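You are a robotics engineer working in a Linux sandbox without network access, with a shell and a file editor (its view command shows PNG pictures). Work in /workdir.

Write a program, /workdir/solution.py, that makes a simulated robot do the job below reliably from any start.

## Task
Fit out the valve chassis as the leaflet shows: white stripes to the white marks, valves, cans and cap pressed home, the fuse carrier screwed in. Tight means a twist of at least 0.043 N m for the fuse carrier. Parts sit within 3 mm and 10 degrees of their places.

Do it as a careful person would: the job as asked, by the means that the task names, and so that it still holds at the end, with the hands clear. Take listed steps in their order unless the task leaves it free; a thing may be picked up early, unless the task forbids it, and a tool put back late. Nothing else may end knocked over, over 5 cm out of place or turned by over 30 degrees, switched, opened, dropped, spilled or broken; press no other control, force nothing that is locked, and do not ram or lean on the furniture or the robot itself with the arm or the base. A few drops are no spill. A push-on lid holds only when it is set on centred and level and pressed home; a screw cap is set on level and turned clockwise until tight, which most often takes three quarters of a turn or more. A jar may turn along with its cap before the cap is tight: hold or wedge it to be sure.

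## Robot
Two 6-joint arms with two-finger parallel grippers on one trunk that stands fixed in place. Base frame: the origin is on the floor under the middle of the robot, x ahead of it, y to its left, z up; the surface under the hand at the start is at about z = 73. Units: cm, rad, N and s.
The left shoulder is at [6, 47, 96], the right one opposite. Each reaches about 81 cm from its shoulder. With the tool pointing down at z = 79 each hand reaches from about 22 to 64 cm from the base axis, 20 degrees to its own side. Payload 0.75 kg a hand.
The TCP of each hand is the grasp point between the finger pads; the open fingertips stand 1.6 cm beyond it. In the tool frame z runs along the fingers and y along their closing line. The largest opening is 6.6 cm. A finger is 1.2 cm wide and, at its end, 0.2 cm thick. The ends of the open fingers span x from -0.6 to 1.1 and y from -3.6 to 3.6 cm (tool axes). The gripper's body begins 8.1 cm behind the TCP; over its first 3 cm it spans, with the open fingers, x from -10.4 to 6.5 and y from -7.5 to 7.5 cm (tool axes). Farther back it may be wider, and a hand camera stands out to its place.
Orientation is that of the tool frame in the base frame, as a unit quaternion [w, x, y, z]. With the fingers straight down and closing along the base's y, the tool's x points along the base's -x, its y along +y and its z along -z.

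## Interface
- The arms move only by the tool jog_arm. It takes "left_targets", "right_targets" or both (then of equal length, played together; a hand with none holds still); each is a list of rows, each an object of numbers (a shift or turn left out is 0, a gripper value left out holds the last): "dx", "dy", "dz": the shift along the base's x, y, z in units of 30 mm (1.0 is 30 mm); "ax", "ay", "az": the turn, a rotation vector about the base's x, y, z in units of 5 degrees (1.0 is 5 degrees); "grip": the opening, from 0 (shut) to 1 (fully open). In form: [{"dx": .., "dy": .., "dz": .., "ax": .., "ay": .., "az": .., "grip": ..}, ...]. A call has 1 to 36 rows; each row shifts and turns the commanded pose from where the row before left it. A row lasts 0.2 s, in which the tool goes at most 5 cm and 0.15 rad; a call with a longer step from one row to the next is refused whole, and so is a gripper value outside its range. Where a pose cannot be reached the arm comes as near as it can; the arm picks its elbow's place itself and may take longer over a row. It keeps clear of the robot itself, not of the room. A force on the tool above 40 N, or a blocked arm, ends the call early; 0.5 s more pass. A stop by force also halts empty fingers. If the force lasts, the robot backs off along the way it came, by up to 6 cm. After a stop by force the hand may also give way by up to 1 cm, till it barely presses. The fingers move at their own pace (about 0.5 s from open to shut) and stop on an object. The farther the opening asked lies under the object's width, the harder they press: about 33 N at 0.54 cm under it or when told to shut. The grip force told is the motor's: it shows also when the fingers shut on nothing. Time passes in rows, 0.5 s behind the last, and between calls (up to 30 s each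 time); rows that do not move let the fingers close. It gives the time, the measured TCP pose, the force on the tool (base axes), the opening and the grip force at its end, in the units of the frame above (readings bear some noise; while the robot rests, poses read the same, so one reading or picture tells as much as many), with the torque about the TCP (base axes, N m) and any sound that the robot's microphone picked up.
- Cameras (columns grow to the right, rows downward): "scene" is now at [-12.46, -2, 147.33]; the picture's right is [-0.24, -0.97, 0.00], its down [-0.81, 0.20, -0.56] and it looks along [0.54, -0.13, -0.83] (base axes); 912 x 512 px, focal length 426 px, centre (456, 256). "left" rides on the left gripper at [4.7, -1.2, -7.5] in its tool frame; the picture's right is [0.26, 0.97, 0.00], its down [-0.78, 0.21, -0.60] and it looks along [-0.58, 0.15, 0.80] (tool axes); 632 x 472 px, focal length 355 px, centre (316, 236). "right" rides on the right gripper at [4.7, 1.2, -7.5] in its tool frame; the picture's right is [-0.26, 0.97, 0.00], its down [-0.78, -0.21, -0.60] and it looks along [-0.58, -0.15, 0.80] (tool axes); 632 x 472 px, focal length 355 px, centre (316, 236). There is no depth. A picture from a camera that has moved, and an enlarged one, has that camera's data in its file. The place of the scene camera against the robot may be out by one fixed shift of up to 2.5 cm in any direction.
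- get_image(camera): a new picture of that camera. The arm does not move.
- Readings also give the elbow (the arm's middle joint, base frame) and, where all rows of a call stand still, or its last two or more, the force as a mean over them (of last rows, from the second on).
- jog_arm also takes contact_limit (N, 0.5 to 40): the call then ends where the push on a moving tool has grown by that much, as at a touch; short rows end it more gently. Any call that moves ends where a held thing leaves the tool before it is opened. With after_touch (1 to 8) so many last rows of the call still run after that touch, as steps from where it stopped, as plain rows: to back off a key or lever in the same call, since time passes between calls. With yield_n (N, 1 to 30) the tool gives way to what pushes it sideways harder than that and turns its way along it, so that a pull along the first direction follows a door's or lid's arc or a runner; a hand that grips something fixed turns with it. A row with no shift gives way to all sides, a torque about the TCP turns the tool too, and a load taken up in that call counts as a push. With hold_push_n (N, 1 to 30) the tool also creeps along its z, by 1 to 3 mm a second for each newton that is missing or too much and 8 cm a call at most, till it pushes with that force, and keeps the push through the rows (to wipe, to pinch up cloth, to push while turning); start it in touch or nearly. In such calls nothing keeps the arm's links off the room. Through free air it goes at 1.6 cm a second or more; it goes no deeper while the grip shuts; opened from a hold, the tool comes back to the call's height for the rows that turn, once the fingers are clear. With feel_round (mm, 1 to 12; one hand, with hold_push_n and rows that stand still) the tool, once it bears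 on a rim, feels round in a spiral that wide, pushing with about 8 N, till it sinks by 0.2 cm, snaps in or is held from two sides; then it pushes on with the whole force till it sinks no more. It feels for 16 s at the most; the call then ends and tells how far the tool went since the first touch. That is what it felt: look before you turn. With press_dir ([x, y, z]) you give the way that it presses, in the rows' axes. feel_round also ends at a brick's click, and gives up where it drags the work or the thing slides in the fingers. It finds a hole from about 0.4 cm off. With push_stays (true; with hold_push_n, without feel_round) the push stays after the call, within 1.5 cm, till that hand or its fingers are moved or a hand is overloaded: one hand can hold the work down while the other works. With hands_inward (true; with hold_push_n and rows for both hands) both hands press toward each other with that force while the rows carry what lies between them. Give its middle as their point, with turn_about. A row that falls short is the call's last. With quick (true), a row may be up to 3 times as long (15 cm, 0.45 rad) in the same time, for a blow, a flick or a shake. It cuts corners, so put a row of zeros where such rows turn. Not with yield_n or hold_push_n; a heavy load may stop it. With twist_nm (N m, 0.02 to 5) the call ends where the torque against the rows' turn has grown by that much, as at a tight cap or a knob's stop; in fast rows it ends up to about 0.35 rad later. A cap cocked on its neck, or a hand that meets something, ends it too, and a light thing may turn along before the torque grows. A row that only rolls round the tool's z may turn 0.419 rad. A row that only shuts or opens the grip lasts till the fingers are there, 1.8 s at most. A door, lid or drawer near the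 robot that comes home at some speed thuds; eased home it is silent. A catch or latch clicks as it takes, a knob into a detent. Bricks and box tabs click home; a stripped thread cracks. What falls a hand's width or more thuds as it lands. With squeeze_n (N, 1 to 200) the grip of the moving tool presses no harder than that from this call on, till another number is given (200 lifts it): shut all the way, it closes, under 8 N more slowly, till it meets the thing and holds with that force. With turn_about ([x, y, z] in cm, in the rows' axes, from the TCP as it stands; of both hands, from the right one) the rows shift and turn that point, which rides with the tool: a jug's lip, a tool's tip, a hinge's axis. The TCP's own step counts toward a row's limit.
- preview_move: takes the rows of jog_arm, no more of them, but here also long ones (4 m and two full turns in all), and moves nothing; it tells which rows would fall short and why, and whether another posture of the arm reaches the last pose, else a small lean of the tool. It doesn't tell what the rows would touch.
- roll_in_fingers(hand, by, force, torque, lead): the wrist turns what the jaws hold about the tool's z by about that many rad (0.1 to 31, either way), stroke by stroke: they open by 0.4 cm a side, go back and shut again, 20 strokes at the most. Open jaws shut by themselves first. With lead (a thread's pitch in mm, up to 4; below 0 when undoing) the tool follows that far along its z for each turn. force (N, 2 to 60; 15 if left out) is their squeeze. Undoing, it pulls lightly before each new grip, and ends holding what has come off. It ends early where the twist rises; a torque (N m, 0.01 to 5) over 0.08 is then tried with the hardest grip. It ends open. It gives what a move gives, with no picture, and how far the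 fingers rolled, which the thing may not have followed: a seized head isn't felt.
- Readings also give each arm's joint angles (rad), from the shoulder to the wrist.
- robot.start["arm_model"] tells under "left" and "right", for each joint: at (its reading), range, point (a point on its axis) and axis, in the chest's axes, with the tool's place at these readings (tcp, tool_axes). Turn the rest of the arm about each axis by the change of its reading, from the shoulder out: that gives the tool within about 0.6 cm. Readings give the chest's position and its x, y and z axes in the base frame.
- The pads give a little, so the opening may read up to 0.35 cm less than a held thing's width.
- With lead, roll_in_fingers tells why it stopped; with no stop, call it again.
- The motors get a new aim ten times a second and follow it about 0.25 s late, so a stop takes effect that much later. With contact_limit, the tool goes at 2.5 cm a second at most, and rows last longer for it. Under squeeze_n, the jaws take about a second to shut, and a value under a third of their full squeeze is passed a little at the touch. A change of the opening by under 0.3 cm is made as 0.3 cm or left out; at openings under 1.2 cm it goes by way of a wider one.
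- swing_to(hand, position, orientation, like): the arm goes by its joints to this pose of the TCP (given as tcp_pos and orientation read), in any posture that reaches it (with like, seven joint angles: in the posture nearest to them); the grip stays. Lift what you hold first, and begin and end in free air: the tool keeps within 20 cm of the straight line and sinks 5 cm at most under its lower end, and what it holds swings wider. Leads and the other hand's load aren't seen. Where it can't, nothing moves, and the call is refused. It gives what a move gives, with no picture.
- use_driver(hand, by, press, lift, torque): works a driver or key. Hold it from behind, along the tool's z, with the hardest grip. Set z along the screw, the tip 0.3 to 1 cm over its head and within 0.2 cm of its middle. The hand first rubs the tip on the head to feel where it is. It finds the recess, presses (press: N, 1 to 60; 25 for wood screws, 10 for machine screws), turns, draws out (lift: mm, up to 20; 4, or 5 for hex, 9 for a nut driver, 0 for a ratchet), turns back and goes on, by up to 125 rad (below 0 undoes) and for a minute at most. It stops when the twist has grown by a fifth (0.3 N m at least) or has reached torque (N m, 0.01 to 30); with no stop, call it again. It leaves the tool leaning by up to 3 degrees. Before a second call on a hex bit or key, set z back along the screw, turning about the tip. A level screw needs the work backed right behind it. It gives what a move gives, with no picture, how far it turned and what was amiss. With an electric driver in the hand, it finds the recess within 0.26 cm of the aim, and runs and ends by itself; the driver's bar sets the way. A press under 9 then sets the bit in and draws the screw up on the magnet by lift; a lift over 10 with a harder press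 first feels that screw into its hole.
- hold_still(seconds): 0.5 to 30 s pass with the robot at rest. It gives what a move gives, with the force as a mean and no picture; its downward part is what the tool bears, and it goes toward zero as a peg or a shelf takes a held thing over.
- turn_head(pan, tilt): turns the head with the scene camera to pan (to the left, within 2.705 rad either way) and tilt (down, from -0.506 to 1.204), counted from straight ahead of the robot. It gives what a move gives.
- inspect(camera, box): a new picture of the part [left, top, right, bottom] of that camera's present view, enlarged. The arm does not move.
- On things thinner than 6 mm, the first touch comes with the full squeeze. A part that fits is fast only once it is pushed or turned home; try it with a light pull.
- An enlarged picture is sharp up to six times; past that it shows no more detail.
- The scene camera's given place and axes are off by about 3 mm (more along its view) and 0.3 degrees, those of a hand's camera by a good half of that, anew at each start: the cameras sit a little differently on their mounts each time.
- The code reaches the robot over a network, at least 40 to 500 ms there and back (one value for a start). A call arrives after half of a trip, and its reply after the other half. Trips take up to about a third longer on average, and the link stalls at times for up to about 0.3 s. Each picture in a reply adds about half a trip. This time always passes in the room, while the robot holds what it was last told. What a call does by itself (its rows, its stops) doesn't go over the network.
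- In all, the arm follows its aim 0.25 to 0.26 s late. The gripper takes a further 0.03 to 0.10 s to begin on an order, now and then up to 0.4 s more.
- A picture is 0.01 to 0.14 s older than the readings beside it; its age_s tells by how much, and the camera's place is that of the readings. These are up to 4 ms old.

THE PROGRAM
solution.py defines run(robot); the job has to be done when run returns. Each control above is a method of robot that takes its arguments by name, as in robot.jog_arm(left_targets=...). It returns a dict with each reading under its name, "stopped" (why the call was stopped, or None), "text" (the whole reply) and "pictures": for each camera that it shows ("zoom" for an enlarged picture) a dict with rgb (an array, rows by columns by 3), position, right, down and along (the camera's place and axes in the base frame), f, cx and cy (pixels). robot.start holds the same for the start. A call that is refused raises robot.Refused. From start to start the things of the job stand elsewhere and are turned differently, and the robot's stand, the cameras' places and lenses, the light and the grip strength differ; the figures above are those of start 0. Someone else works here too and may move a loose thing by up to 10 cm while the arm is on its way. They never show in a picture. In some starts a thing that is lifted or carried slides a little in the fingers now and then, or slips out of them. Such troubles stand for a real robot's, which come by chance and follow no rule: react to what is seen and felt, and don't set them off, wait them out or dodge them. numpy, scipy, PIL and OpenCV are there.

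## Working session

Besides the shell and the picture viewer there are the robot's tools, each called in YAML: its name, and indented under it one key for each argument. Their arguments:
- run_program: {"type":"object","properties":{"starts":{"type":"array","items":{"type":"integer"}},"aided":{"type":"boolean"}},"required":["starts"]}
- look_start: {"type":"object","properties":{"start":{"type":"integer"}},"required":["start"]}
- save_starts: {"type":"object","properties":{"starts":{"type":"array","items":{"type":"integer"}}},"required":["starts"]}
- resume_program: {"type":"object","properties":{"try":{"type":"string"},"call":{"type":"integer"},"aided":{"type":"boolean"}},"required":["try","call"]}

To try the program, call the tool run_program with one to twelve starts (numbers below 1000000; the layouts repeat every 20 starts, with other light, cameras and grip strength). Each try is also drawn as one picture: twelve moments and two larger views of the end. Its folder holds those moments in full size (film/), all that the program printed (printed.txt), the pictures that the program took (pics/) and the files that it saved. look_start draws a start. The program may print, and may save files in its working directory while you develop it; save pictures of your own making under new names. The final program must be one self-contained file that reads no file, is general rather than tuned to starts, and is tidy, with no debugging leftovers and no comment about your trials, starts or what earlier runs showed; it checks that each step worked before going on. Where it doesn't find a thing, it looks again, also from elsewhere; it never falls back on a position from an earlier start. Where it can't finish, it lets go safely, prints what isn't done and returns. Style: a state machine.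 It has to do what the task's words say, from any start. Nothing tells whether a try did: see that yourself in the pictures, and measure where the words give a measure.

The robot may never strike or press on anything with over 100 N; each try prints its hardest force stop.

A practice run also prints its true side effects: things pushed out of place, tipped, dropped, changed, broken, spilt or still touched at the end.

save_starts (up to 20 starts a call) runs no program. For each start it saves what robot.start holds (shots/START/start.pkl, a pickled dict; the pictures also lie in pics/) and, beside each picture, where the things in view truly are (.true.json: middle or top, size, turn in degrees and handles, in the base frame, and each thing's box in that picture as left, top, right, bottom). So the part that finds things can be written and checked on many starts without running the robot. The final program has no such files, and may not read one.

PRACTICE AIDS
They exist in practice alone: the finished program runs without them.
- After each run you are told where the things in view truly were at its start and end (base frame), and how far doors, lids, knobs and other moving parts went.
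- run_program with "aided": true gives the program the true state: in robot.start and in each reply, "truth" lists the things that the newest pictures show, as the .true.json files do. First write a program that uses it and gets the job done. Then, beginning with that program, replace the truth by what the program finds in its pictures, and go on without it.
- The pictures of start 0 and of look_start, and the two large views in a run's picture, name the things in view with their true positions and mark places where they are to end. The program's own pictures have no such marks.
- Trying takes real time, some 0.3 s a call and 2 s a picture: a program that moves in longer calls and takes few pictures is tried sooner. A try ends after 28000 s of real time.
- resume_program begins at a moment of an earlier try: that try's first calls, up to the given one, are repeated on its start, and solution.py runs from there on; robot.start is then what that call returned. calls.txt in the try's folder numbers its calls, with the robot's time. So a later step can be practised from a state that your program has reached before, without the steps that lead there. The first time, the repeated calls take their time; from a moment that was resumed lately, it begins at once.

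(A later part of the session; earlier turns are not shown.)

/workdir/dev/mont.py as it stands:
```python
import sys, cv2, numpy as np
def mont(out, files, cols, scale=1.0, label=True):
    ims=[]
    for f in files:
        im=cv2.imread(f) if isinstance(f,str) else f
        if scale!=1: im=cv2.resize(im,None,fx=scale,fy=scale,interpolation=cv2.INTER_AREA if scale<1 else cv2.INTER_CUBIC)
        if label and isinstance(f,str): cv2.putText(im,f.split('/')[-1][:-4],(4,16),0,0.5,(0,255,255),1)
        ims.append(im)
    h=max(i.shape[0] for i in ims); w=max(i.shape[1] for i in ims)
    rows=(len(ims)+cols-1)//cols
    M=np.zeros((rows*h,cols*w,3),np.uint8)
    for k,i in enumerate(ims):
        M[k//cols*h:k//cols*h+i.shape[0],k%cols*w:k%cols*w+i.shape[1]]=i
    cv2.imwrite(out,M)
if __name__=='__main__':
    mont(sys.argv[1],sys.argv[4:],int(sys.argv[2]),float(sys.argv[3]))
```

View /workdir/view/leaf.png

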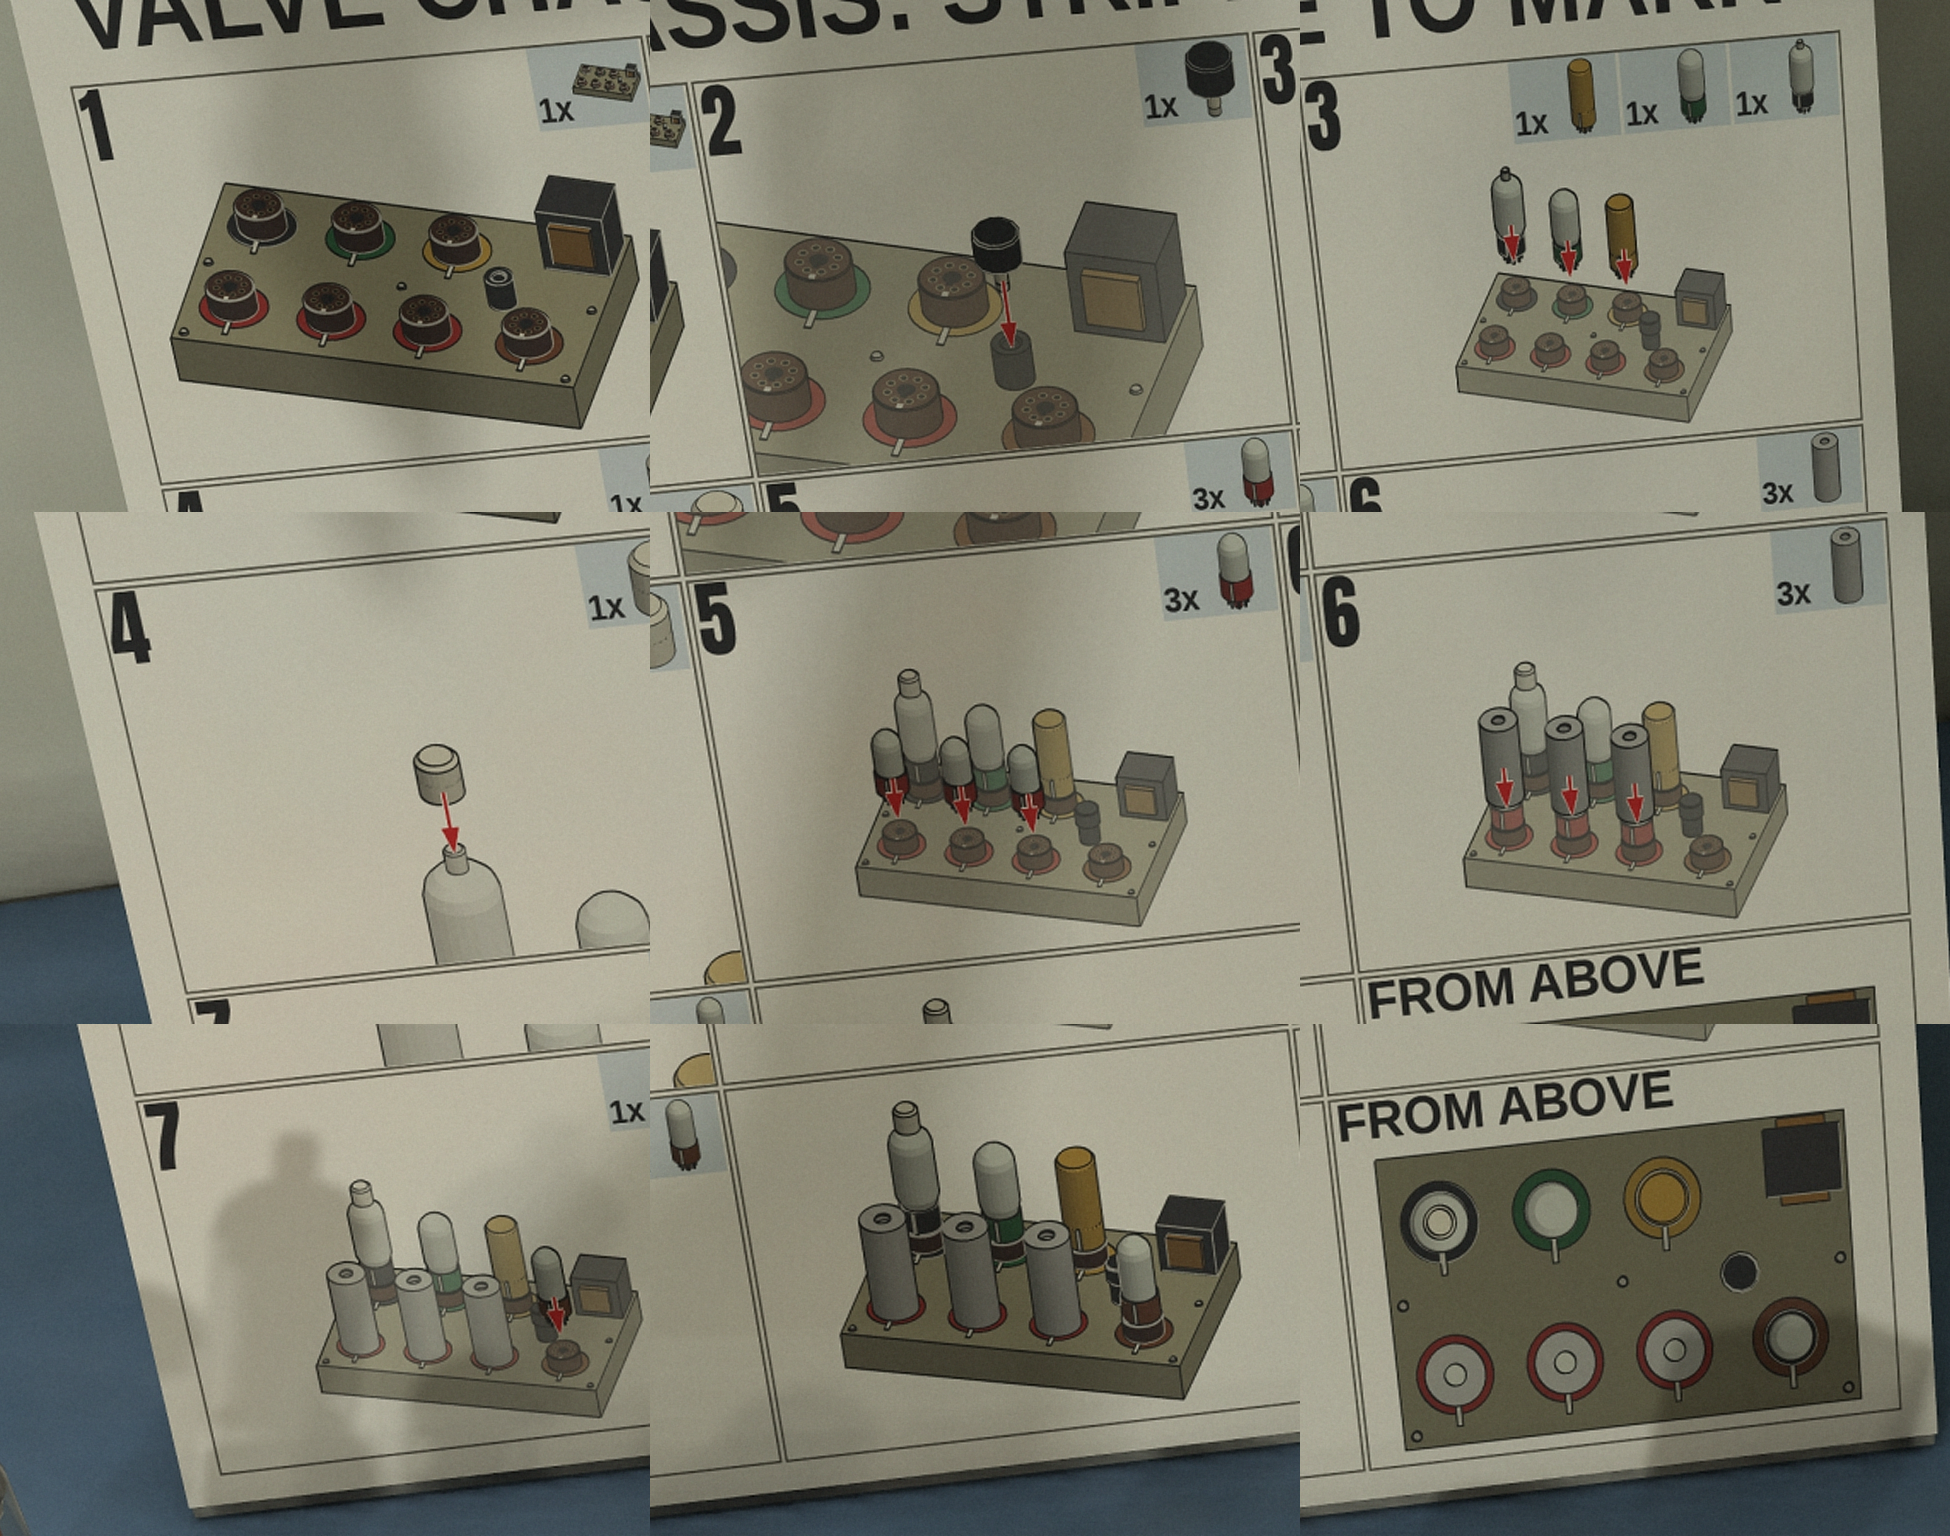

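View /workdir/runs/002_start0/pics/013_zoom.png

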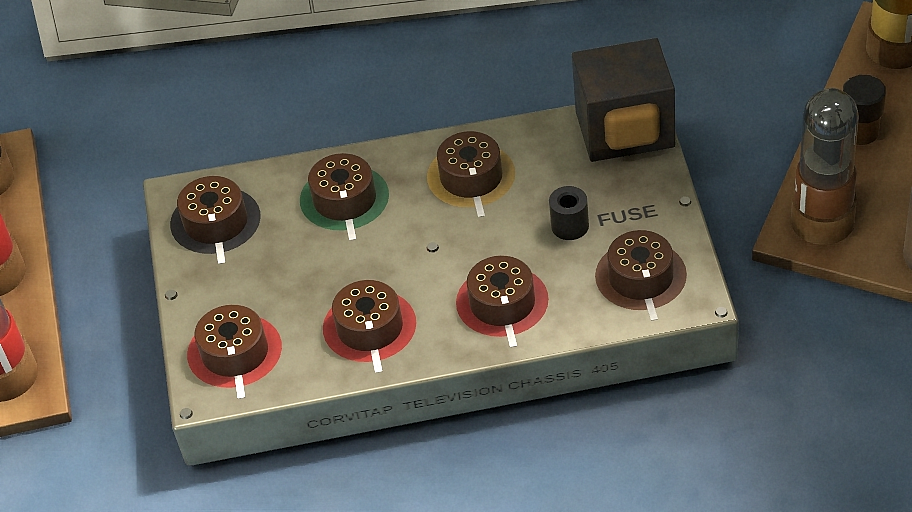

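View /workdir/runs/002_start0/pics/014_zoom.png

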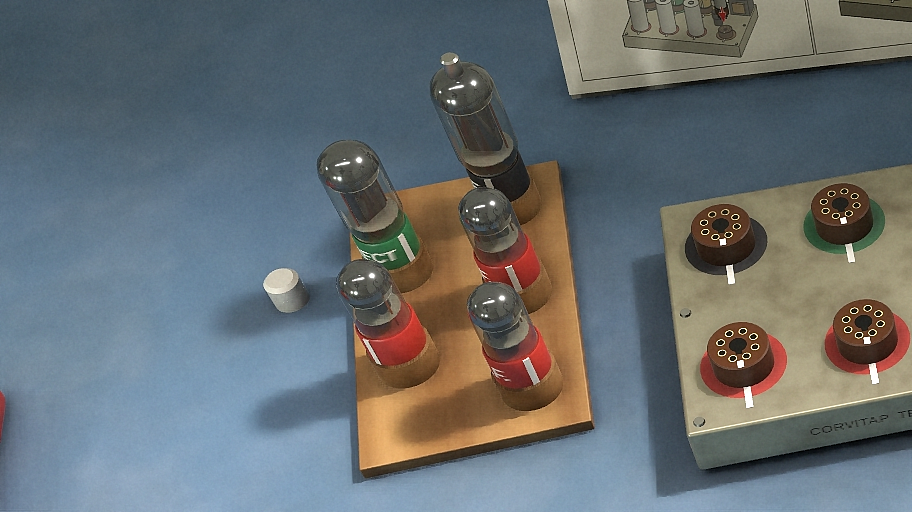

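View /workdir/runs/002_start0/pics/015_zoom.png

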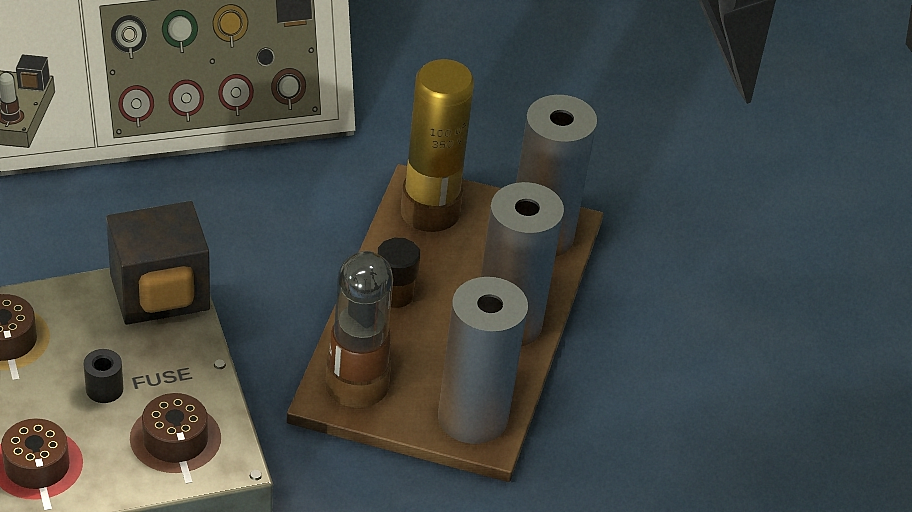

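```bash
cd /workdir; python3 -c "
import json,glob,pickle,numpy as np
for s in range(20):
    T={}
    for c in ['scene','left','right']:
        for t in json.load(open(f'shots/{s}/pics/000_{c}.true.json'))['things']:
            T[t['name']]=t
    d=pickle.load(open(f'shots/{s}/start.pkl','rb'))
    print(s, *[(k[:7],T[k]['centre'][:2],T[k]['yaw']) if k in T else None for k in ['valve chassis','valve stand','small valve stand','white top cap','leaflet']])
    print('     ',d['left_tcp_pos'],d['right_tcp_pos'],d['head pan, tilt'],d['chest position'],d['pictures']['scene']['position'],d['pictures']['scene']['f'],d['pictures']['left']['f'],d['pictures']['right']['f'], d['arm_model']['left']['point'][1])
"
```

```text
0 ('valve c', [52.3, -3.0], -90.0) ('valve s', [58.0, 21.0], -88.0) ('small v', [55.6, -28.2], -123.0) ('white t', [61.3, 30.1], 121.0) None
      [34.24, 8.32, 103.59] [39.99, -24.34, 101.61] [-0.239, 0.981] [-0.0, -0.01, 96.0] [-12.46  -2.   147.33] 425.7 354.7 354.7 [6.0, 47.0, 0.0]
1 ('valve c', [52.3, -3.0], -90.0) ('valve s', [49.4, 19.1], -90.0) ('small v', [54.3, -28.7], -82.0) ('white t', [52.2, 29.9], 100.0) None
      [34.92, 3.85, 95.38] [33.68, -24.79, 108.32] [-0.033, 1.007] [0.0, 0.02, 96.01] [-12.45  -0.27 147.11] 346.3 354.7 354.7 [6.0, 47.0, 0.0]
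2 ('valve c', [52.3, -3.0], -90.0) ('valve s', [50.9, 19.1], -95.0) ('small v', [50.4, -26.6], -91.0) ('white t', [53.2, 29.3], 117.0) ('leaflet', [78.5, -5.1], -77.0)
      [34.99, 3.79, 99.81] [43.2, -25.37, 97.71] [0.052, 0.714] [0.01, 0.01, 95.99] [-10.38   0.55 149.86] 383.0 354.7 354.7 [6.0, 47.0, 0.0]
3 ('valve c', [52.3, -3.0], -90.0) ('valve s', [57.2, 18.2], -86.0) ('small v', [49.7, -28.1], -113.0) ('white t', [60.6, 30.9], 109.0) None
      [34.3, 7.91, 100.23] [35.07, -22.66, 103.16] [0.042, 0.962] [0.0, 0.01, 96.0] [-12.09   0.35 147.49] 403.0 354.7 354.7 [6.0, 47.0, 0.0]
4 ('valve c', [52.3, -3.0], -90.0) None ('small v', [42.5, -28.0], -120.0) ('white t', [41.1, 23.5], 101.0) None
      [28.44, 4.84, 107.43] [39.79, -36.05, 103.81] [0.044, 0.953] [-0.01, -0.01, 96.01] [-12.01   0.38 147.57] 371.8 354.7 354.7 [6.0, 47.0, 0.0]
5 ('valve c', [52.3, -3.0], -90.0) ('valve s', [43.2, 20.6], -86.0) ('small v', [47.7, -25.8], -91.0) ('white t', [47.7, 32.2], 59.0) ('leaflet', [73.3, -6.4], -87.0)
      [34.76, 5.53, 97.7] [37.3, -29.65, 101.83] [0.195, 0.878] [0.02, 0.0, 96.0] [-11.61   1.8  148.25] 373.2 354.7 354.7 [6.0, 47.0, 0.0]
6 ('valve c', [52.3, -3.0], -90.0) ('valve s', [44.3, 20.9], -96.0) ('small v', [57.9, -26.6], -75.0) ('white t', [50.8, 32.8], 90.0) None
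      [28.43, 5.0, 107.64] [39.45, -27.36, 103.42] [-0.084, 0.705] [-0.0, -0.01, 95.99] [-10.36  -0.87 149.94] 338.3 354.7 354.7 [6.0, 47.0, 0.0]
7 ('valve c', [52.3, -3.0], -90.0) ('valve s', [50.6, 19.2], -83.0) ('small v', [49.6, -28.8], -105.0) ('white t', [57.6, 33.9], 115.0) None
      [34.75, 5.86, 100.56] [40.25, -28.58, 105.01] [-0.103, 0.663] [0.0, 0.01, 96.0] [-10.15  -1.09 150.39] 344.9 354.7 354.7 [6.0, 47.0, 0.0]
8 ('valve c', [52.3, -3.0], -90.0) ('valve s', [58.7, 19.2], -97.0) ('small v', [51.3, -27.5], -117.0) ('white t', [57.1, 33.6], 86.0) None
      [34.49, 7.11, 100.9] [36.52, -26.23, 104.17] [-0.024, 0.628] [-0.01, -0.01, 96.0] [ -9.93  -0.26 150.76] 355.8 354.7 354.7 [6.0, 47.0, 0.0]
9 ('valve c', [52.3, -3.0], -90.0) ('valve s', [49.4, 20.4], -99.0) ('small v', [58.7, -28.4], -59.0) ('white t', [42.5, 32.0], 90.0) None
      [34.45, 7.48, 97.74] [34.9, -23.0, 103.59] [0.051, 0.714] [0.02, 0.01, 96.01] [-10.38   0.52 149.86] 321.7 354.7 354.7 [6.0, 47.0, 0.0]
10 ('valve c', [52.3, -3.0], -90.0) ('valve s', [58.2, 19.0], -99.0) ('small v', [55.3, -28.0], -97.0) ('white t', [59.9, 31.2], 71.0) None
      [33.9, 9.67, 102.41] [45.36, -35.84, 98.0] [-0.243, 0.895] [0.01, 0.0, 96.02] [-11.83  -2.19 148.08] 310.0 354.7 354.7 [6.0, 47.0, 0.0]
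11 ('valve c', [52.3, -3.0], -90.0) ('valve s', [44.8, 21.3], -87.0) ('small v', [52.3, -26.2], -77.0) ('white t', [50.3, 32.1], 95.0) None
      [33.81, 10.09, 102.57] [35.45, -22.13, 107.13] [-0.005, 0.792] [0.0, -0.02, 96.01] [-1.0850e+01 -6.0000e-02  1.4906e+02] 312.1 354.7 354.7 [6.0, 47.0, 0.0]
12 ('valve c', [52.3, -3.0], -90.0) ('valve s', [47.1, 18.7], -97.0) ('small v', [52.6, -26.7], -73.0) ('white t', [41.6, 31.3], 108.0) None
      [28.52, 4.3, 104.0] [35.69, -21.68, 106.3] [0.15, 1.065] [-0.0, -0.0, 96.01] [-13.03   1.15 146.64] 318.4 354.7 354.7 [6.0, 47.0, 0.0]
13 ('valve c', [52.3, -3.0], -90.0) ('valve s', [46.3, 19.2], -102.0) ('small v', [52.7, -29.3], -103.0) ('white t', [63.2, 30.2], 63.0) None
      [34.96, 3.76, 95.47] [43.11, -34.52, 101.17] [-0.044, 0.787] [0.01, 0.01, 96.0] [-10.82  -0.44 149.11] 344.5 354.7 354.7 [6.0, 47.0, 0.0]
14 ('valve c', [52.3, -3.0], -90.0) ('valve s', [58.1, 20.5], -98.0) ('small v', [53.1, -27.5], -78.0) ('white t', [43.4, 28.2], 128.0) None
      [33.95, 9.4, 102.75] [36.0, -21.14, 101.21] [0.094, 0.798] [0.01, -0.02, 95.99] [-10.92   0.92 149.02] 319.6 354.7 354.7 [6.0, 47.0, 0.0]
15 ('valve c', [52.3, -3.0], -90.0) ('valve s', [53.5, 19.2], -81.0) ('small v', [55.2, -29.1], -102.0) ('white t', [38.2, 28.1], 113.0) None
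      [28.38, 5.03, 103.9] [33.9, -24.4, 105.44] [-0.072, 1.012] [-0.01, -0.01, 95.99] [-12.51  -0.59 147.08] 398.4 354.7 354.7 [6.0, 47.0, 0.0]
16 None None ('small v', [53.6, -29.5], -116.0) ('white t', [38.4, 31.6], 52.0) None
      [37.9, 64.26, 104.06] [34.38, -23.68, 98.57] [-0.066, 1.012] [0.01, -0.0, 96.02] [-12.5   -0.55 147.07] 405.0 354.7 354.7 [6.0, 47.0, 0.0]
17 ('valve c', [52.3, -3.0], -90.0) ('valve s', [57.8, 20.7], -87.0) ('small v', [60.6, -29.4], -75.0) ('white t', [39.9, 20.9], 95.0) None
      [34.0, 9.23, 103.33] [43.74, -36.54, 102.59] [0.094, 0.693] [-0.01, -0.0, 96.0] [-10.3    0.99 150.08] 343.0 354.7 354.7 [6.0, 47.0, 0.0]
18 ('valve c', [52.3, -3.0], -90.0) ('valve s', [48.6, 20.0], -83.0) ('small v', [59.9, -24.6], -83.0) ('white t', [54.5, 29.9], 122.0) None
      [34.57, 6.8, 100.09] [41.61, -30.5, 99.12] [-0.147, 1.005] [-0.01, 0.0, 96.01] [-12.52  -1.2  147.12] 314.5 354.7 354.7 [6.0, 47.0, 0.0]
19 None None ('small v', [50.8, -29.0], -110.0) ('white t', [44.2, 33.3], 117.0) None
      [37.69, 64.66, 106.35] [36.4, -29.23, 103.35] [0.234, 0.806] [-0.03, -0.0, 96.01] [-11.2    2.27 148.92] 374.3 354.7 354.7 [6.0, 47.0, 0.0]
```

View /workdir/view/scene_16.png

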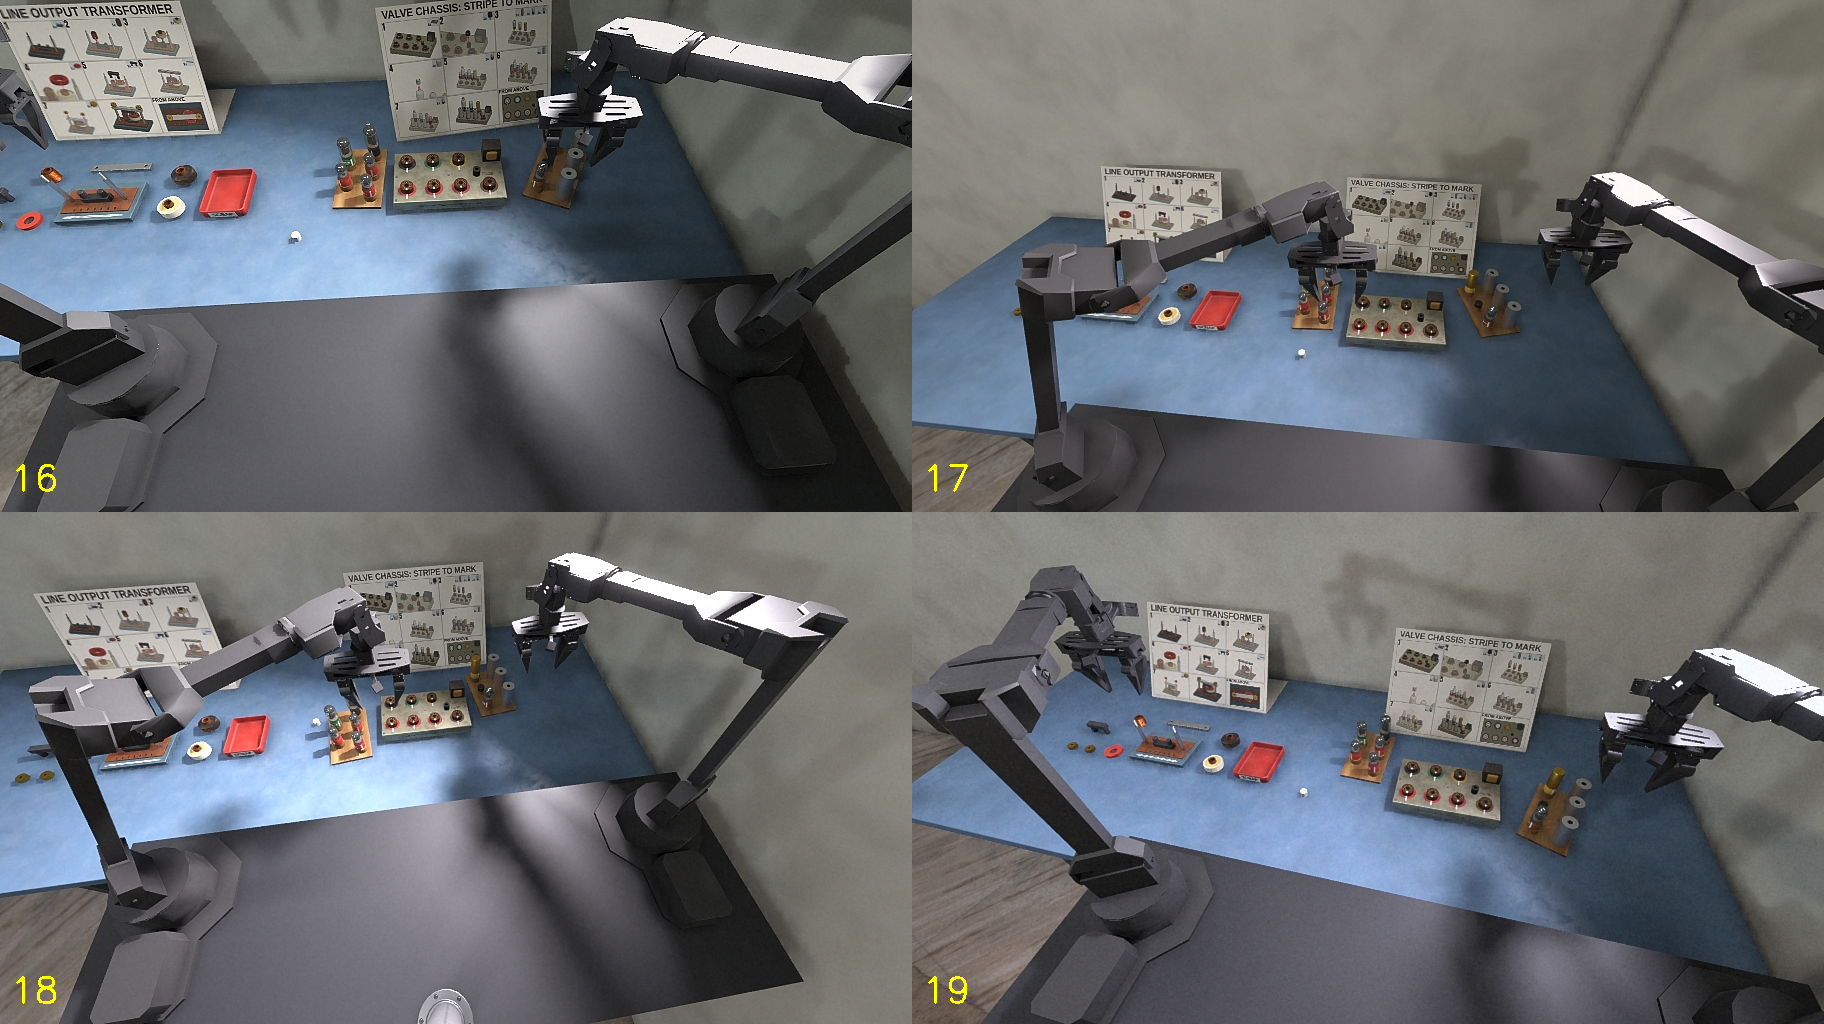

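```bash
cd /workdir; cat > dev/base.py <<'E'
import numpy as np, cv2, pickle, math
from scipy.spatial.transform import Rotation as Rot
def rv(v): return Rot.from_rotvec(v).as_matrix()
def logR(R): return Rot.from_matrix(R).as_rotvec()
def q2R(q): return Rot.from_quat([q[1],q[2],q[3],q[0]]).as_matrix()
def R2q(R):
    q=Rot.from_matrix(R).as_quat(); return [q[3],q[0],q[1],q[2]]
def Rz(d): return rv([0,0,math.radians(d)])
def tool(az,tilt):
    R0=np.diag([-1.,1,-1])
    return Rz(az)@rv([0,-math.radians(tilt),0])@R0
def fk(m,q,chest=np.array([0,0,96.])):
    R=np.eye(3); t=np.zeros(3)
    for i in range(7):
        a=np.array(m['axis'][i]); 
        if not a.any(): continue
        a=a/np.linalg.norm(a); p=np.array(m['point'][i])
        Ri=rv(a*(q[i]-m['at'][i]))
        t=t+R@(p-Ri@p); R=R@Ri
    return R@np.array(m['tcp'])+t+chest, R@np.array(m['tool_axes']).T
class Arm:
    def __init__(s,robot,side,r=None):
        s.robot=robot; s.side=side; s.upd(r or robot.start); s.cp=s.p.copy(); s.cR=s.R.copy()
    def upd(s,r):
        s.r=r; s.p=np.array(r[s.side+'_tcp_pos']); s.R=q2R(r[s.side+'_orientation']); s.f=np.array(r[s.side+'_force']); s.q=np.array(r[s.side+'_joint angles'])
        s.open=r[s.side+'_opening']
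    def rows(s,d,w,step=3.0,astep=0.1,n=None):
        n=n or max(1,math.ceil(np.linalg.norm(d)/step),math.ceil(np.linalg.norm(w)/astep))
        d=np.array(d)/n/3; w=np.degrees(w)/n/5
        return [dict(dx=d[0],dy=d[1],dz=d[2],ax=w[0],ay=w[1],az=w[2]) for _ in range(n)]
    def jog(s,rows,**k):
        rows=[{a:float(b) for a,b in r.items()} for r in rows]
        r=s.robot.jog_arm(**{s.side+'_targets':rows},**k); s.upd(r); return r
    def go(s,p,R=None,grip=None,step=3.0,astep=0.1,**k):
        R=s.R if R is None else R
        rows=s.rows(np.array(p)-s.p,logR(R@s.R.T),step,astep)
        if grip is not None: rows[0]['grip']=grip
        return s.jog(rows,**k)
def rd(x,n=2): return np.round(np.array(x,float),n).tolist()
E
cat > solution.py <<'E'
import sys, os; sys.path.insert(0,'/workdir/dev')
from base import *
def run(robot):
    print(os.getcwd())
    L=Arm(robot,'left'); Rr=Arm(robot,'right')
    log=[]
    def pic(cam,tag):
        r=robot.get_image(camera=cam); log.append((tag,cam,{k:v for k,v in L.r.items()},r))
        return r
    Rr.go([30,-40,105],tool(0,0))
    def go(p,R):
        for i in range(2):
            r=L.go(p,R); print('go',rd(p),'err',rd(L.p-p),rd(np.degrees(logR(L.R@R.T))),rd(L.q),rd(L.f),r['stopped'])
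    for k,(p,az,t) in enumerate([([40,4,92],0,0),([44,0,88],-20,10),([46,0,86],-45,20),([48,0,86],-45,35),([44,6,84],-20,25),([40,-4,84],-10,25),([50,4,90],-70,20)]):
        go(np.array(p,float),tool(az,t)); r=pic('left',k)
        print(r.keys())
    go(np.array([48,0,88.]),tool(-45,35))
    for d in ([.1,0,0],)*5+([-.1,0,0],)*5+([0,.1,0],)*5+([0,-.1,0],)*5+([0,0,.1],)*5+([0,0,-.1],)*5+([0,0,0],)*3:
        r=L.jog(L.rows(np.array(d),np.zeros(3))); print(d,rd(L.p),rd(L.q,3),rd(L.f),r['time_s'])
    print(r['text'])
    r=robot.preview_move(left_targets=[{'dx':8.0}]); print(r['text'],r.keys())
    r=robot.inspect(camera='scene',box=[200,0,500,260])
    pickle.dump(log,open('log.pkl','wb'))
E
```

```text
(no output)
```

run_program:
  starts: [0]

```text
start 0: the program ran to its end; ended at 52 s after 59 calls; force stops 0; side effects: none; picture: runs/003_start0/film.png
truly, at the start (base frame, cm): fuse carrier middle [57.3, -25.7, 75.3], turned 57.0 degrees; black valve middle [64.6, 18.2, 79.2], turned -103.0 degrees; green valve middle [61.2, 24.1, 78.4], turned -43.0 degrees; plug-in capacitor middle [62.7, -29.3, 78.3], turned -88.0 degrees; white top cap middle [61.3, 30.1, 73.8], turned 121.0 degrees; red valve middle [51.6, 17.7, 77.6], turned -63.0 degrees; red valve middle [54.6, 23.8, 77.6], turned -128.0 degrees; red valve middle [58.1, 18.0, 77.6], turned -78.0 degrees; screening can middle [48.4, -27.1, 77.7], turned 57.0 degrees; screening can middle [54.0, -30.8, 77.7], turned 57.0 degrees; screening can middle [59.6, -34.4, 77.7], turned 57.0 degrees; brown valve middle [51.8, -22.2, 78.1], turned -153.0 degrees; small valve stand middle [55.6, -28.2, 74.2], turned -123.0 degrees; valve chassis middle [52.3, -3.0, 76.7], turned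 -90.0 degrees; valve stand middle [58.0, 21.0, 74.2], turned -88.0 degrees
truly, at the end (base frame, cm): fuse carrier middle [57.3, -25.7, 75.3], turned 57.0 degrees; black valve middle [64.6, 18.2, 79.2], turned -103.0 degrees; green valve middle [61.2, 24.1, 78.4], turned -43.0 degrees; plug-in capacitor middle [62.7, -29.3, 78.3], turned -88.0 degrees; white top cap middle [61.3, 30.1, 73.8], turned 121.0 degrees; red valve middle [51.6, 17.7, 77.6], turned -63.0 degrees; red valve middle [54.6, 23.8, 77.6], turned -128.0 degrees; red valve middle [58.1, 18.0, 77.6], turned -78.0 degrees; screening can middle [48.4, -27.1, 77.7], turned 57.0 degrees; screening can middle [54.0, -30.8, 77.7], turned 57.0 degrees; screening can middle [59.6, -34.4, 77.7], turned 57.0 degrees; brown valve middle [51.8, -22.2, 78.1], turned -153.0 degrees; valve chassis middle [52.3, -3.0, 76.7], turned -90.0 degrees; valve stand middle [58.0, 21.0, 74.2], turned -88.0 degrees; leaflet middle [81.1, -7.0, 86.3], turned -94.0 degrees; small valve stand middle [55.6, -28.2, 74.2], turned -123.0 degrees
.675, 0.0, 1.269, -0.08, 0.581, 0.122] [-0.9, 1.2, -0.3] 40.6
[0, 0, 0.1] [48.09, 0.21, 88.54] [0.852, 0.675, 0.0, 1.267, -0.08, 0.583, 0.122] [-1.8, 1.2, -0.7] 41.5
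[0, 0, 0.1] [48.08, 0.22, 88.55] [0.852, 0.675, 0.0, 1.265, -0.082, 0.585, 0.122] [0.4, 1.2, -0.9] 42.3
[0, 0, 0.1] [48.06, 0.26, 88.54] [0.852, 0.675, 0.0, 1.265, -0.082, 0.586, 0.122] [-0.4, 1.0, -1.3] 43.1
[0, 0, 0.1] [48.07, 0.24, 88.64] [0.852, 0.675, 0.0, 1.264, -0.082, 0.592, 0.122] [-1.0, 1.5, -0.9] 44.0
[0, 0, 0.1] [48.08, 0.23, 88.67] [0.853, 0.675, 0.0, 1.262, -0.082, 0.592, 0.122] [1.0, 0.2, -1.3] 44.8
[0, 0, -0.1] [48.08, 0.19, 88.74] [0.853, 0.674, 0.0, 1.262, -0.08, 0.592, 0.122] [-0.6, 0.9, -0.9] 45.6
[0, 0, -0.1] [48.09, 0.19, 88.77] [0.853, 0.674, 0.0, 1.26, -0.082, 0.592, 0.122] [0.0, -0.5, 0.1] 46.5
[0, 0, -0.1] [48.09, 0.18, 88.79] [0.853, 0.674, 0.0, 1.26, -0.082, 0.592, 0.122] [0.4, -0.3, -0.8] 47.3
[0, 0, -0.1] [48.13, 0.16, 88.79] [0.853, 0.674, 0.0, 1.26, -0.082, 0.59, 0.122] [2.1, -1.7, -0.4] 48.1
[0, 0, -0.1] [48.14, 0.15, 88.81] [0.853, 0.674, 0.0, 1.26, -0.082, 0.59, 0.122] [-0.1, 0.0, -0.1] 49.0
[0, 0, 0] [48.14, 0.14, 88.83] [0.853, 0.674, 0.0, 1.26, -0.082, 0.59, 0.122] [0.5, 0.1, -0.6] 49.8
[0, 0, 0] [48.15, 0.14, 88.84] [0.853, 0.674, 0.0, 1.26, -0.082, 0.59, 0.122] [0.7, 0.4, -0.2] 50.6
[0, 0, 0] [48.13, 0.15, 88.85] [0.853, 0.674, 0.0, 1.26, -0.082, 0.59, 0.122] [0.2, -0.4, -0.1] 51.5
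time_s: 51.5
left_tcp_pos: [48.13, 0.15, 88.85]
left_orientation: [0.284, 0.363, 0.88, -0.115]
left_force: [0.2, -0.4, -0.1]
left_mean force: [0.0, -0.15, 0.29]
left_torque: [0.06, 0.04, 0.0]
left_opening: 6.6
left_grip_force: 0.1
left_joint angles: [0.853, 0.674, 0.0, 1.26, -0.082, 0.59, 0.122]
left_elbow: [21.4, 29.39, 115.71]
right_tcp_pos: [29.97, -40.03, 105.3]
right_orientation: [0.001, 0.002, 1.0, 0.004]
right_force: [0.1, 0.1, -0.4]
right_mean force: [0.56, 0.45, 0.28]
right_torque: [-0.01, 0.0, 0.02]
right_opening: 6.6
right_grip_force: 0.0
right_joint angles: [0.278, -0.363, 0.0, 1.963, 0.005, 1.539, 0.279]
right_elbow: [1.1, -48.39, 126.2]
left joints allow a turn about the tool's z of: [3.142, -2.967]
chest position: [-0.0, -0.01, 96.0]
chest axes: [[1.0, 0.0, 0.0], [0.0, 1.0, 0.0], [0.0, 0.0, 1.0]]
head pan, tilt: [-0.239, 0.981]
left hand would fall short: row 1 (row 1: joint 2 at its end (1 is at the shoulder); short by 12.1 cm and 0.0 rad; no clear posture reaches the last pose from here) dict_keys(['stopped', 'text', 'left hand would fall short', 'pictures'])
```

```bash
cd /workdir; head -62 runs/003_start0/printed.txt; ls runs/003_start0 runs/003_start0/pics; python3 dev/mont.py view/a.png 3 1 runs/003_start0/pics/0[0-4][1-9]_left.png runs/003_start0/pics/0[1-4]0_left.png
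```

```text
/workdir/runs/003_start0
go [40.0, 4.0, 92.0] err [-0.49, 0.41, 0.1] [0.23, 0.11, 0.0] [0.9, 0.73, 0.0, 0.92, 0.0, 1.49, 0.9] [-2.8, 2.4, -0.4] None
go [40.0, 4.0, 92.0] err [0.24, -0.14, -0.04] [-0.23, -0.23, 0.0] [0.9, 0.76, 0.0, 0.87, 0.0, 1.51, 0.9] [-2.3, 4.4, 0.6] None
dict_keys(['stopped', 'text', 'taken', 'pictures'])
go [44.0, 0.0, 88.0] err [-0.02, 0.2, -0.1] [-0.13, 1.17, -0.03] [0.92, 0.93, 0.0, 0.7, -0.08, 1.38, 0.58] [-1.8, 3.1, 1.1] None
go [44.0, 0.0, 88.0] err [0.14, -0.18, -0.3] [-0.28, -0.43, -0.13] [0.92, 0.93, 0.0, 0.7, -0.1, 1.36, 0.59] [1.2, -2.7, 0.3] None
dict_keys(['stopped', 'text', 'taken', 'pictures'])
go [46.0, 0.0, 86.0] err [-0.27, 0.13, -1.35] [1.1, 0.99, -0.01] [0.88, 0.84, 0.0, 1.01, -0.04, 0.98, 0.11] [3.3, -5.0, -1.0] None
go [46.0, 0.0, 86.0] err [-0.07, 0.05, -0.36] [0.25, 0.46, 0.01] [0.87, 0.82, 0.0, 1.01, -0.03, 0.98, 0.1] [0.9, -1.1, -2.1] None
dict_keys(['stopped', 'text', 'taken', 'pictures'])
go [48.0, 0.0, 86.0] err [0.02, -0.18, 0.28] [-0.43, -0.0, -0.26] [0.85, 0.72, 0.0, 1.27, -0.06, 0.54, 0.11] [3.4, -3.6, -1.6] None
go [48.0, 0.0, 86.0] err [0.11, 0.0, 0.22] [-0.14, -0.36, -0.01] [0.85, 0.72, 0.0, 1.28, -0.08, 0.54, 0.13] [2.4, -4.1, -1.3] None
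dict_keys(['stopped', 'text', 'taken', 'pictures'])
go [44.0, 6.0, 84.0] err [0.14, 0.1, 0.38] [0.58, -1.14, 0.01] [0.91, 0.62, 0.0, 1.46, -0.38, 0.72, 0.8] [2.5, -2.6, -1.4] None
go [44.0, 6.0, 84.0] err [-0.25, -0.02, 0.23] [0.23, 0.22, -0.01] [0.91, 0.62, 0.0, 1.46, -0.35, 0.72, 0.78] [0.1, -0.8, -1.5] None
dict_keys(['stopped', 'text', 'taken', 'pictures'])
go [40.0, -4.0, 84.0] err [0.0, -0.02, 0.87] [-0.53, -0.71, -0.09] [1.09, 0.86, 0.0, 0.98, -0.4, 1.04, 1.08] [-1.9, 3.4, 0.6] None
go [40.0, -4.0, 84.0] err [0.17, -0.02, 0.06] [0.05, -0.51, 0.04] [1.09, 0.89, 0.0, 0.96, -0.41, 1.05, 1.08] [-2.3, 3.9, 1.8] None
dict_keys(['stopped', 'text', 'taken', 'pictures'])
go [50.0, 4.0, 90.0] err [0.07, 0.07, -0.06] [-0.03, 1.42, 0.67] [0.71, 0.82, 0.0, 0.87, 0.19, 1.17, -0.54] [-3.4, 2.1, 0.0] None
go [50.0, 4.0, 90.0] err [-0.02, -0.13, -0.54] [0.42, 0.41, -0.29] [0.72, 0.82, 0.0, 0.88, 0.18, 1.15, -0.56] [1.5, -1.7, 0.2] None
dict_keys(['stopped', 'text', 'taken', 'pictures'])
go [48.0, 0.0, 88.0] err [-0.22, 0.01, -1.11] [1.32, 0.33, -0.03] [0.86, 0.71, 0.0, 1.25, -0.09, 0.6, 0.13] [3.3, -3.7, -0.7] None
go [48.0, 0.0, 88.0] err [-0.02, -0.02, 0.02] [0.2, -0.11, 0.06] [0.86, 0.69, 0.0, 1.25, -0.08, 0.59, 0.12] [2.4, -3.1, -1.1] None
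[0.1, 0, 0] [48.02, 0.02, 88.04] [0.855, 0.689, 0.0, 1.255, -0.075, 0.592, 0.117] [1.1, -0.3, -2.1] 24.8
[0.1, 0, 0] [48.08, 0.05, 88.07] [0.853, 0.689, 0.0, 1.255, -0.073, 0.592, 0.115] [-0.1, 0.3, -1.7] 25.6
[0.1, 0, 0] [48.19, 0.08, 88.2] [0.852, 0.689, 0.0, 1.25, -0.072, 0.593, 0.113] [0.4, 1.6, -1.5] 26.5
[0.1, 0, 0] [48.3, 0.03, 88.36] [0.85, 0.689, 0.0, 1.246, -0.07, 0.593, 0.112] [-1.1, 1.4, -1.5] 27.3
[0.1, 0, 0] [48.32, 0.03, 88.4] [0.85, 0.689, 0.0, 1.246, -0.07, 0.595, 0.11] [-1.0, 0.1, -0.6] 28.1
[-0.1, 0, 0] [48.31, 0.04, 88.43] [0.85, 0.688, 0.0, 1.244, -0.07, 0.595, 0.11] [-1.9, 1.4, -1.2] 29.0
[-0.1, 0, 0] [48.32, 0.04, 88.46] [0.85, 0.688, 0.0, 1.244, -0.07, 0.595, 0.11] [1.2, -1.2, 0.1] 29.8
[-0.1, 0, 0] [48.32, 0.04, 88.47] [0.85, 0.688, 0.0, 1.244, -0.07, 0.595, 0.11] [3.1, -3.3, 0.0] 30.6
[-0.1, 0, 0] [48.32, 0.05, 88.47] [0.85, 0.688, 0.0, 1.246, -0.07, 0.595, 0.113] [2.7, -1.3, -1.1] 31.5
[-0.1, 0, 0] [48.29, 0.09, 88.42] [0.85, 0.688, 0.0, 1.248, -0.072, 0.595, 0.115] [2.6, -2.0, -0.1] 32.3
[0, 0.1, 0] [48.25, 0.16, 88.28] [0.85, 0.686, 0.0, 1.253, -0.072, 0.593, 0.115] [2.5, -3.5, -0.6] 33.1
[0, 0.1, 0] [48.14, 0.26, 88.07] [0.85, 0.686, 0.0, 1.258, -0.072, 0.59, 0.115] [3.6, -3.1, -1.2] 34.0
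[0, 0.1, 0] [48.09, 0.33, 88.03] [0.85, 0.684, 0.0, 1.265, -0.072, 0.588, 0.115] [3.3, -3.6, -1.8] 34.8
[0, 0.1, 0] [48.07, 0.35, 88.01] [0.85, 0.684, 0.0, 1.267, -0.072, 0.586, 0.115] [3.1, -4.3, -0.1] 35.6
[0, 0.1, 0] [47.99, 0.45, 88.0] [0.85, 0.677, 0.0, 1.279, -0.075, 0.576, 0.113] [2.5, -2.9, -1.0] 36.5
[0, -0.1, 0] [48.01, 0.47, 88.04] [0.85, 0.677, 0.0, 1.279, -0.077, 0.576, 0.115] [0.6, -1.3, -1.0] 37.3
[0, -0.1, 0] [48.0, 0.45, 88.06] [0.85, 0.677, 0.0, 1.279, -0.077, 0.576, 0.115] [1.2, -1.2, -1.0] 38.1
[0, -0.1, 0] [48.02, 0.46, 88.09] [0.85, 0.675, 0.0, 1.279, -0.077, 0.576, 0.117] [0.0, 0.4, -1.2] 39.0
[0, -0.1, 0] [48.08, 0.33, 88.33] [0.852, 0.675, 0.0, 1.272, -0.08, 0.579, 0.122] [-0.6, 0.4, -0.8] 39.8
[0, -0.1, 0] [48.12, 0.24, 88.5] [0.852, 0.675, 0.0, 1.269, -0.08, 0.581, 0.122] [-0.9, 1.2, -0.3] 40.6
[0, 0, 0.1] [48.09, 0.21, 88.54] [0.852, 0.675, 0.0, 1.267, -0.08, 0.583, 0.122] [-1.8, 1.2, -0.7] 41.5
[0, 0, 0.1] [48.08, 0.22, 88.55] [0.852, 0.675, 0.0, 1.265, -0.082, 0.585, 0.122] [0.4, 1.2, -0.9] 42.3
[0, 0, 0.1] [48.06, 0.26, 88.54] [0.852, 0.675, 0.0, 1.265, -0.082, 0.586, 0.122] [-0.4, 1.0, -1.3] 43.1
[0, 0, 0.1] [48.07, 0.24, 88.64] [0.852, 0.675, 0.0, 1.264, -0.082, 0.592, 0.122] [-1.0, 1.5, -0.9] 44.0
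[0, 0, 0.1] [48.08, 0.23, 88.67] [0.853, 0.675, 0.0, 1.262, -0.082, 0.592, 0.122] [1.0, 0.2, -1.3] 44.8
[0, 0, -0.1] [48.08, 0.19, 88.74] [0.853, 0.674, 0.0, 1.262, -0.08, 0.592, 0.122] [-0.6, 0.9, -0.9] 45.6
[0, 0, -0.1] [48.09, 0.19, 88.77] [0.853, 0.674, 0.0, 1.26, -0.082, 0.592, 0.122] [0.0, -0.5, 0.1] 46.5
[0, 0, -0.1] [48.09, 0.18, 88.79] [0.853, 0.674, 0.0, 1.26, -0.082, 0.592, 0.122] [0.4, -0.3, -0.8] 47.3
[0, 0, -0.1] [48.13, 0.16, 88.79] [0.853, 0.674, 0.0, 1.26, -0.082, 0.59, 0.122] [2.1, -1.7, -0.4] 48.1
[0, 0, -0.1] [48.14, 0.15, 88.81] [0.853, 0.674, 0.0, 1.26, -0.082, 0.59, 0.122] [-0.1, 0.0, -0.1] 49.0
[0, 0, 0] [48.14, 0.14, 88.83] [0.853, 0.674, 0.0, 1.26, -0.082, 0.59, 0.122] [0.5, 0.1, -0.6] 49.8
[0, 0, 0] [48.15, 0.14, 88.84] [0.853, 0.674, 0.0, 1.26, -0.082, 0.59, 0.122] [0.7, 0.4, -0.2] 50.6
[0, 0, 0] [48.13, 0.15, 88.85] [0.853, 0.674, 0.0, 1.26, -0.082, 0.59, 0.122] [0.2, -0.4, -0.1] 51.5
time_s: 51.5
left_tcp_pos: [48.13, 0.15, 88.85]
left_orientation: [0.284, 0.363, 0.88, -0.115]
left_force: [0.2, -0.4, -0.1]
left_mean force: [0.0, -0.15, 0.29]
runs/003_start0:
calls.txt
film
film.png
log.pkl
pics
printed.txt
solution.py

runs/003_start0/pics:
000_left.json
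000_left.png
000_right.json
000_right.png
000_scene.json
000_scene.png
004_left.json
004_left.png
008_left.json
008_left.png
011_left.json
011_left.png
015_left.json
015_left.png
018_left.json
018_left.png
022_left.json
022_left.png
025_left.json
025_left.png
068_zoom.json
068_zoom.png[ WARN:0@0.076] global loadsave.cpp:275 findDecoder imread_('runs/003_start0/pics/0[1-4]0_left.png'): can't open/read file: check file path/integrity
Traceback (most recent call last):
  File "/workdir/dev/mont.py", line 16, in <module>
    mont(sys.argv[1],sys.argv[4:],int(sys.argv[2]),float(sys.argv[3]))
    ~~~~^^^^^^^^^^^^^^^^^^^^^^^^^^^^^^^^^^^^^^^^^^^^^^^^^^^^^^^^^^^^^^
  File "/workdir/dev/mont.py", line 9, in mont
    h=max(i.shape[0] for i in ims); w=max(i.shape[1] for i in ims)
  File "/workdir/dev/mont.py", line 9, in <genexpr>
    h=max(i.shape[0] for i in ims); w=max(i.shape[1] for i in ims)
          ^^^^^^^
AttributeError: 'NoneType' object has no attribute 'shape'
```

View /workdir/view/a.png

```text
The path /workdir/view/a.png does not exist. Please provide a valid path.
```

```bash
cd /workdir; python3 dev/mont.py view/a.png 3 1 $(ls runs/003_start0/pics/0*_left.png | tail -7) runs/003_start0/pics/068_zoom.png; cat runs/003_start0/calls.txt | head -40 | tr '\n' ';'
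```

```text
1 2.0 s jog_arm;2 3.6 s jog_arm;3 4.5 s jog_arm;4 4.6 s get_image;5 6.1 s jog_arm;6 6.9 s jog_arm;7 7.1 s get_image;8 8.8 s jog_arm;9 9.7 s jog_arm;10 9.8 s get_image;11 11.2 s jog_arm;12 12.1 s jog_arm;13 12.2 s get_image;14 14.0 s jog_arm;15 14.8 s jog_arm;16 14.9 s get_image;17 16.4 s jog_arm;18 17.3 s jog_arm;19 17.4 s get_image;20 20.3 s jog_arm;21 21.1 s jog_arm;22 21.2 s get_image;23 23.1 s jog_arm;24 24.0 s jog_arm;25 24.8 s jog_arm;26 25.6 s jog_arm;27 26.5 s jog_arm;28 27.3 s jog_arm;29 28.1 s jog_arm;30 29.0 s jog_arm;31 29.8 s jog_arm;32 30.6 s jog_arm;33 31.5 s jog_arm;34 32.3 s jog_arm;35 33.1 s jog_arm;36 34.0 s jog_arm;37 34.8 s jog_arm;38 35.6 s jog_arm;39 36.5 s jog_arm;40 37.3 s jog_arm;
```

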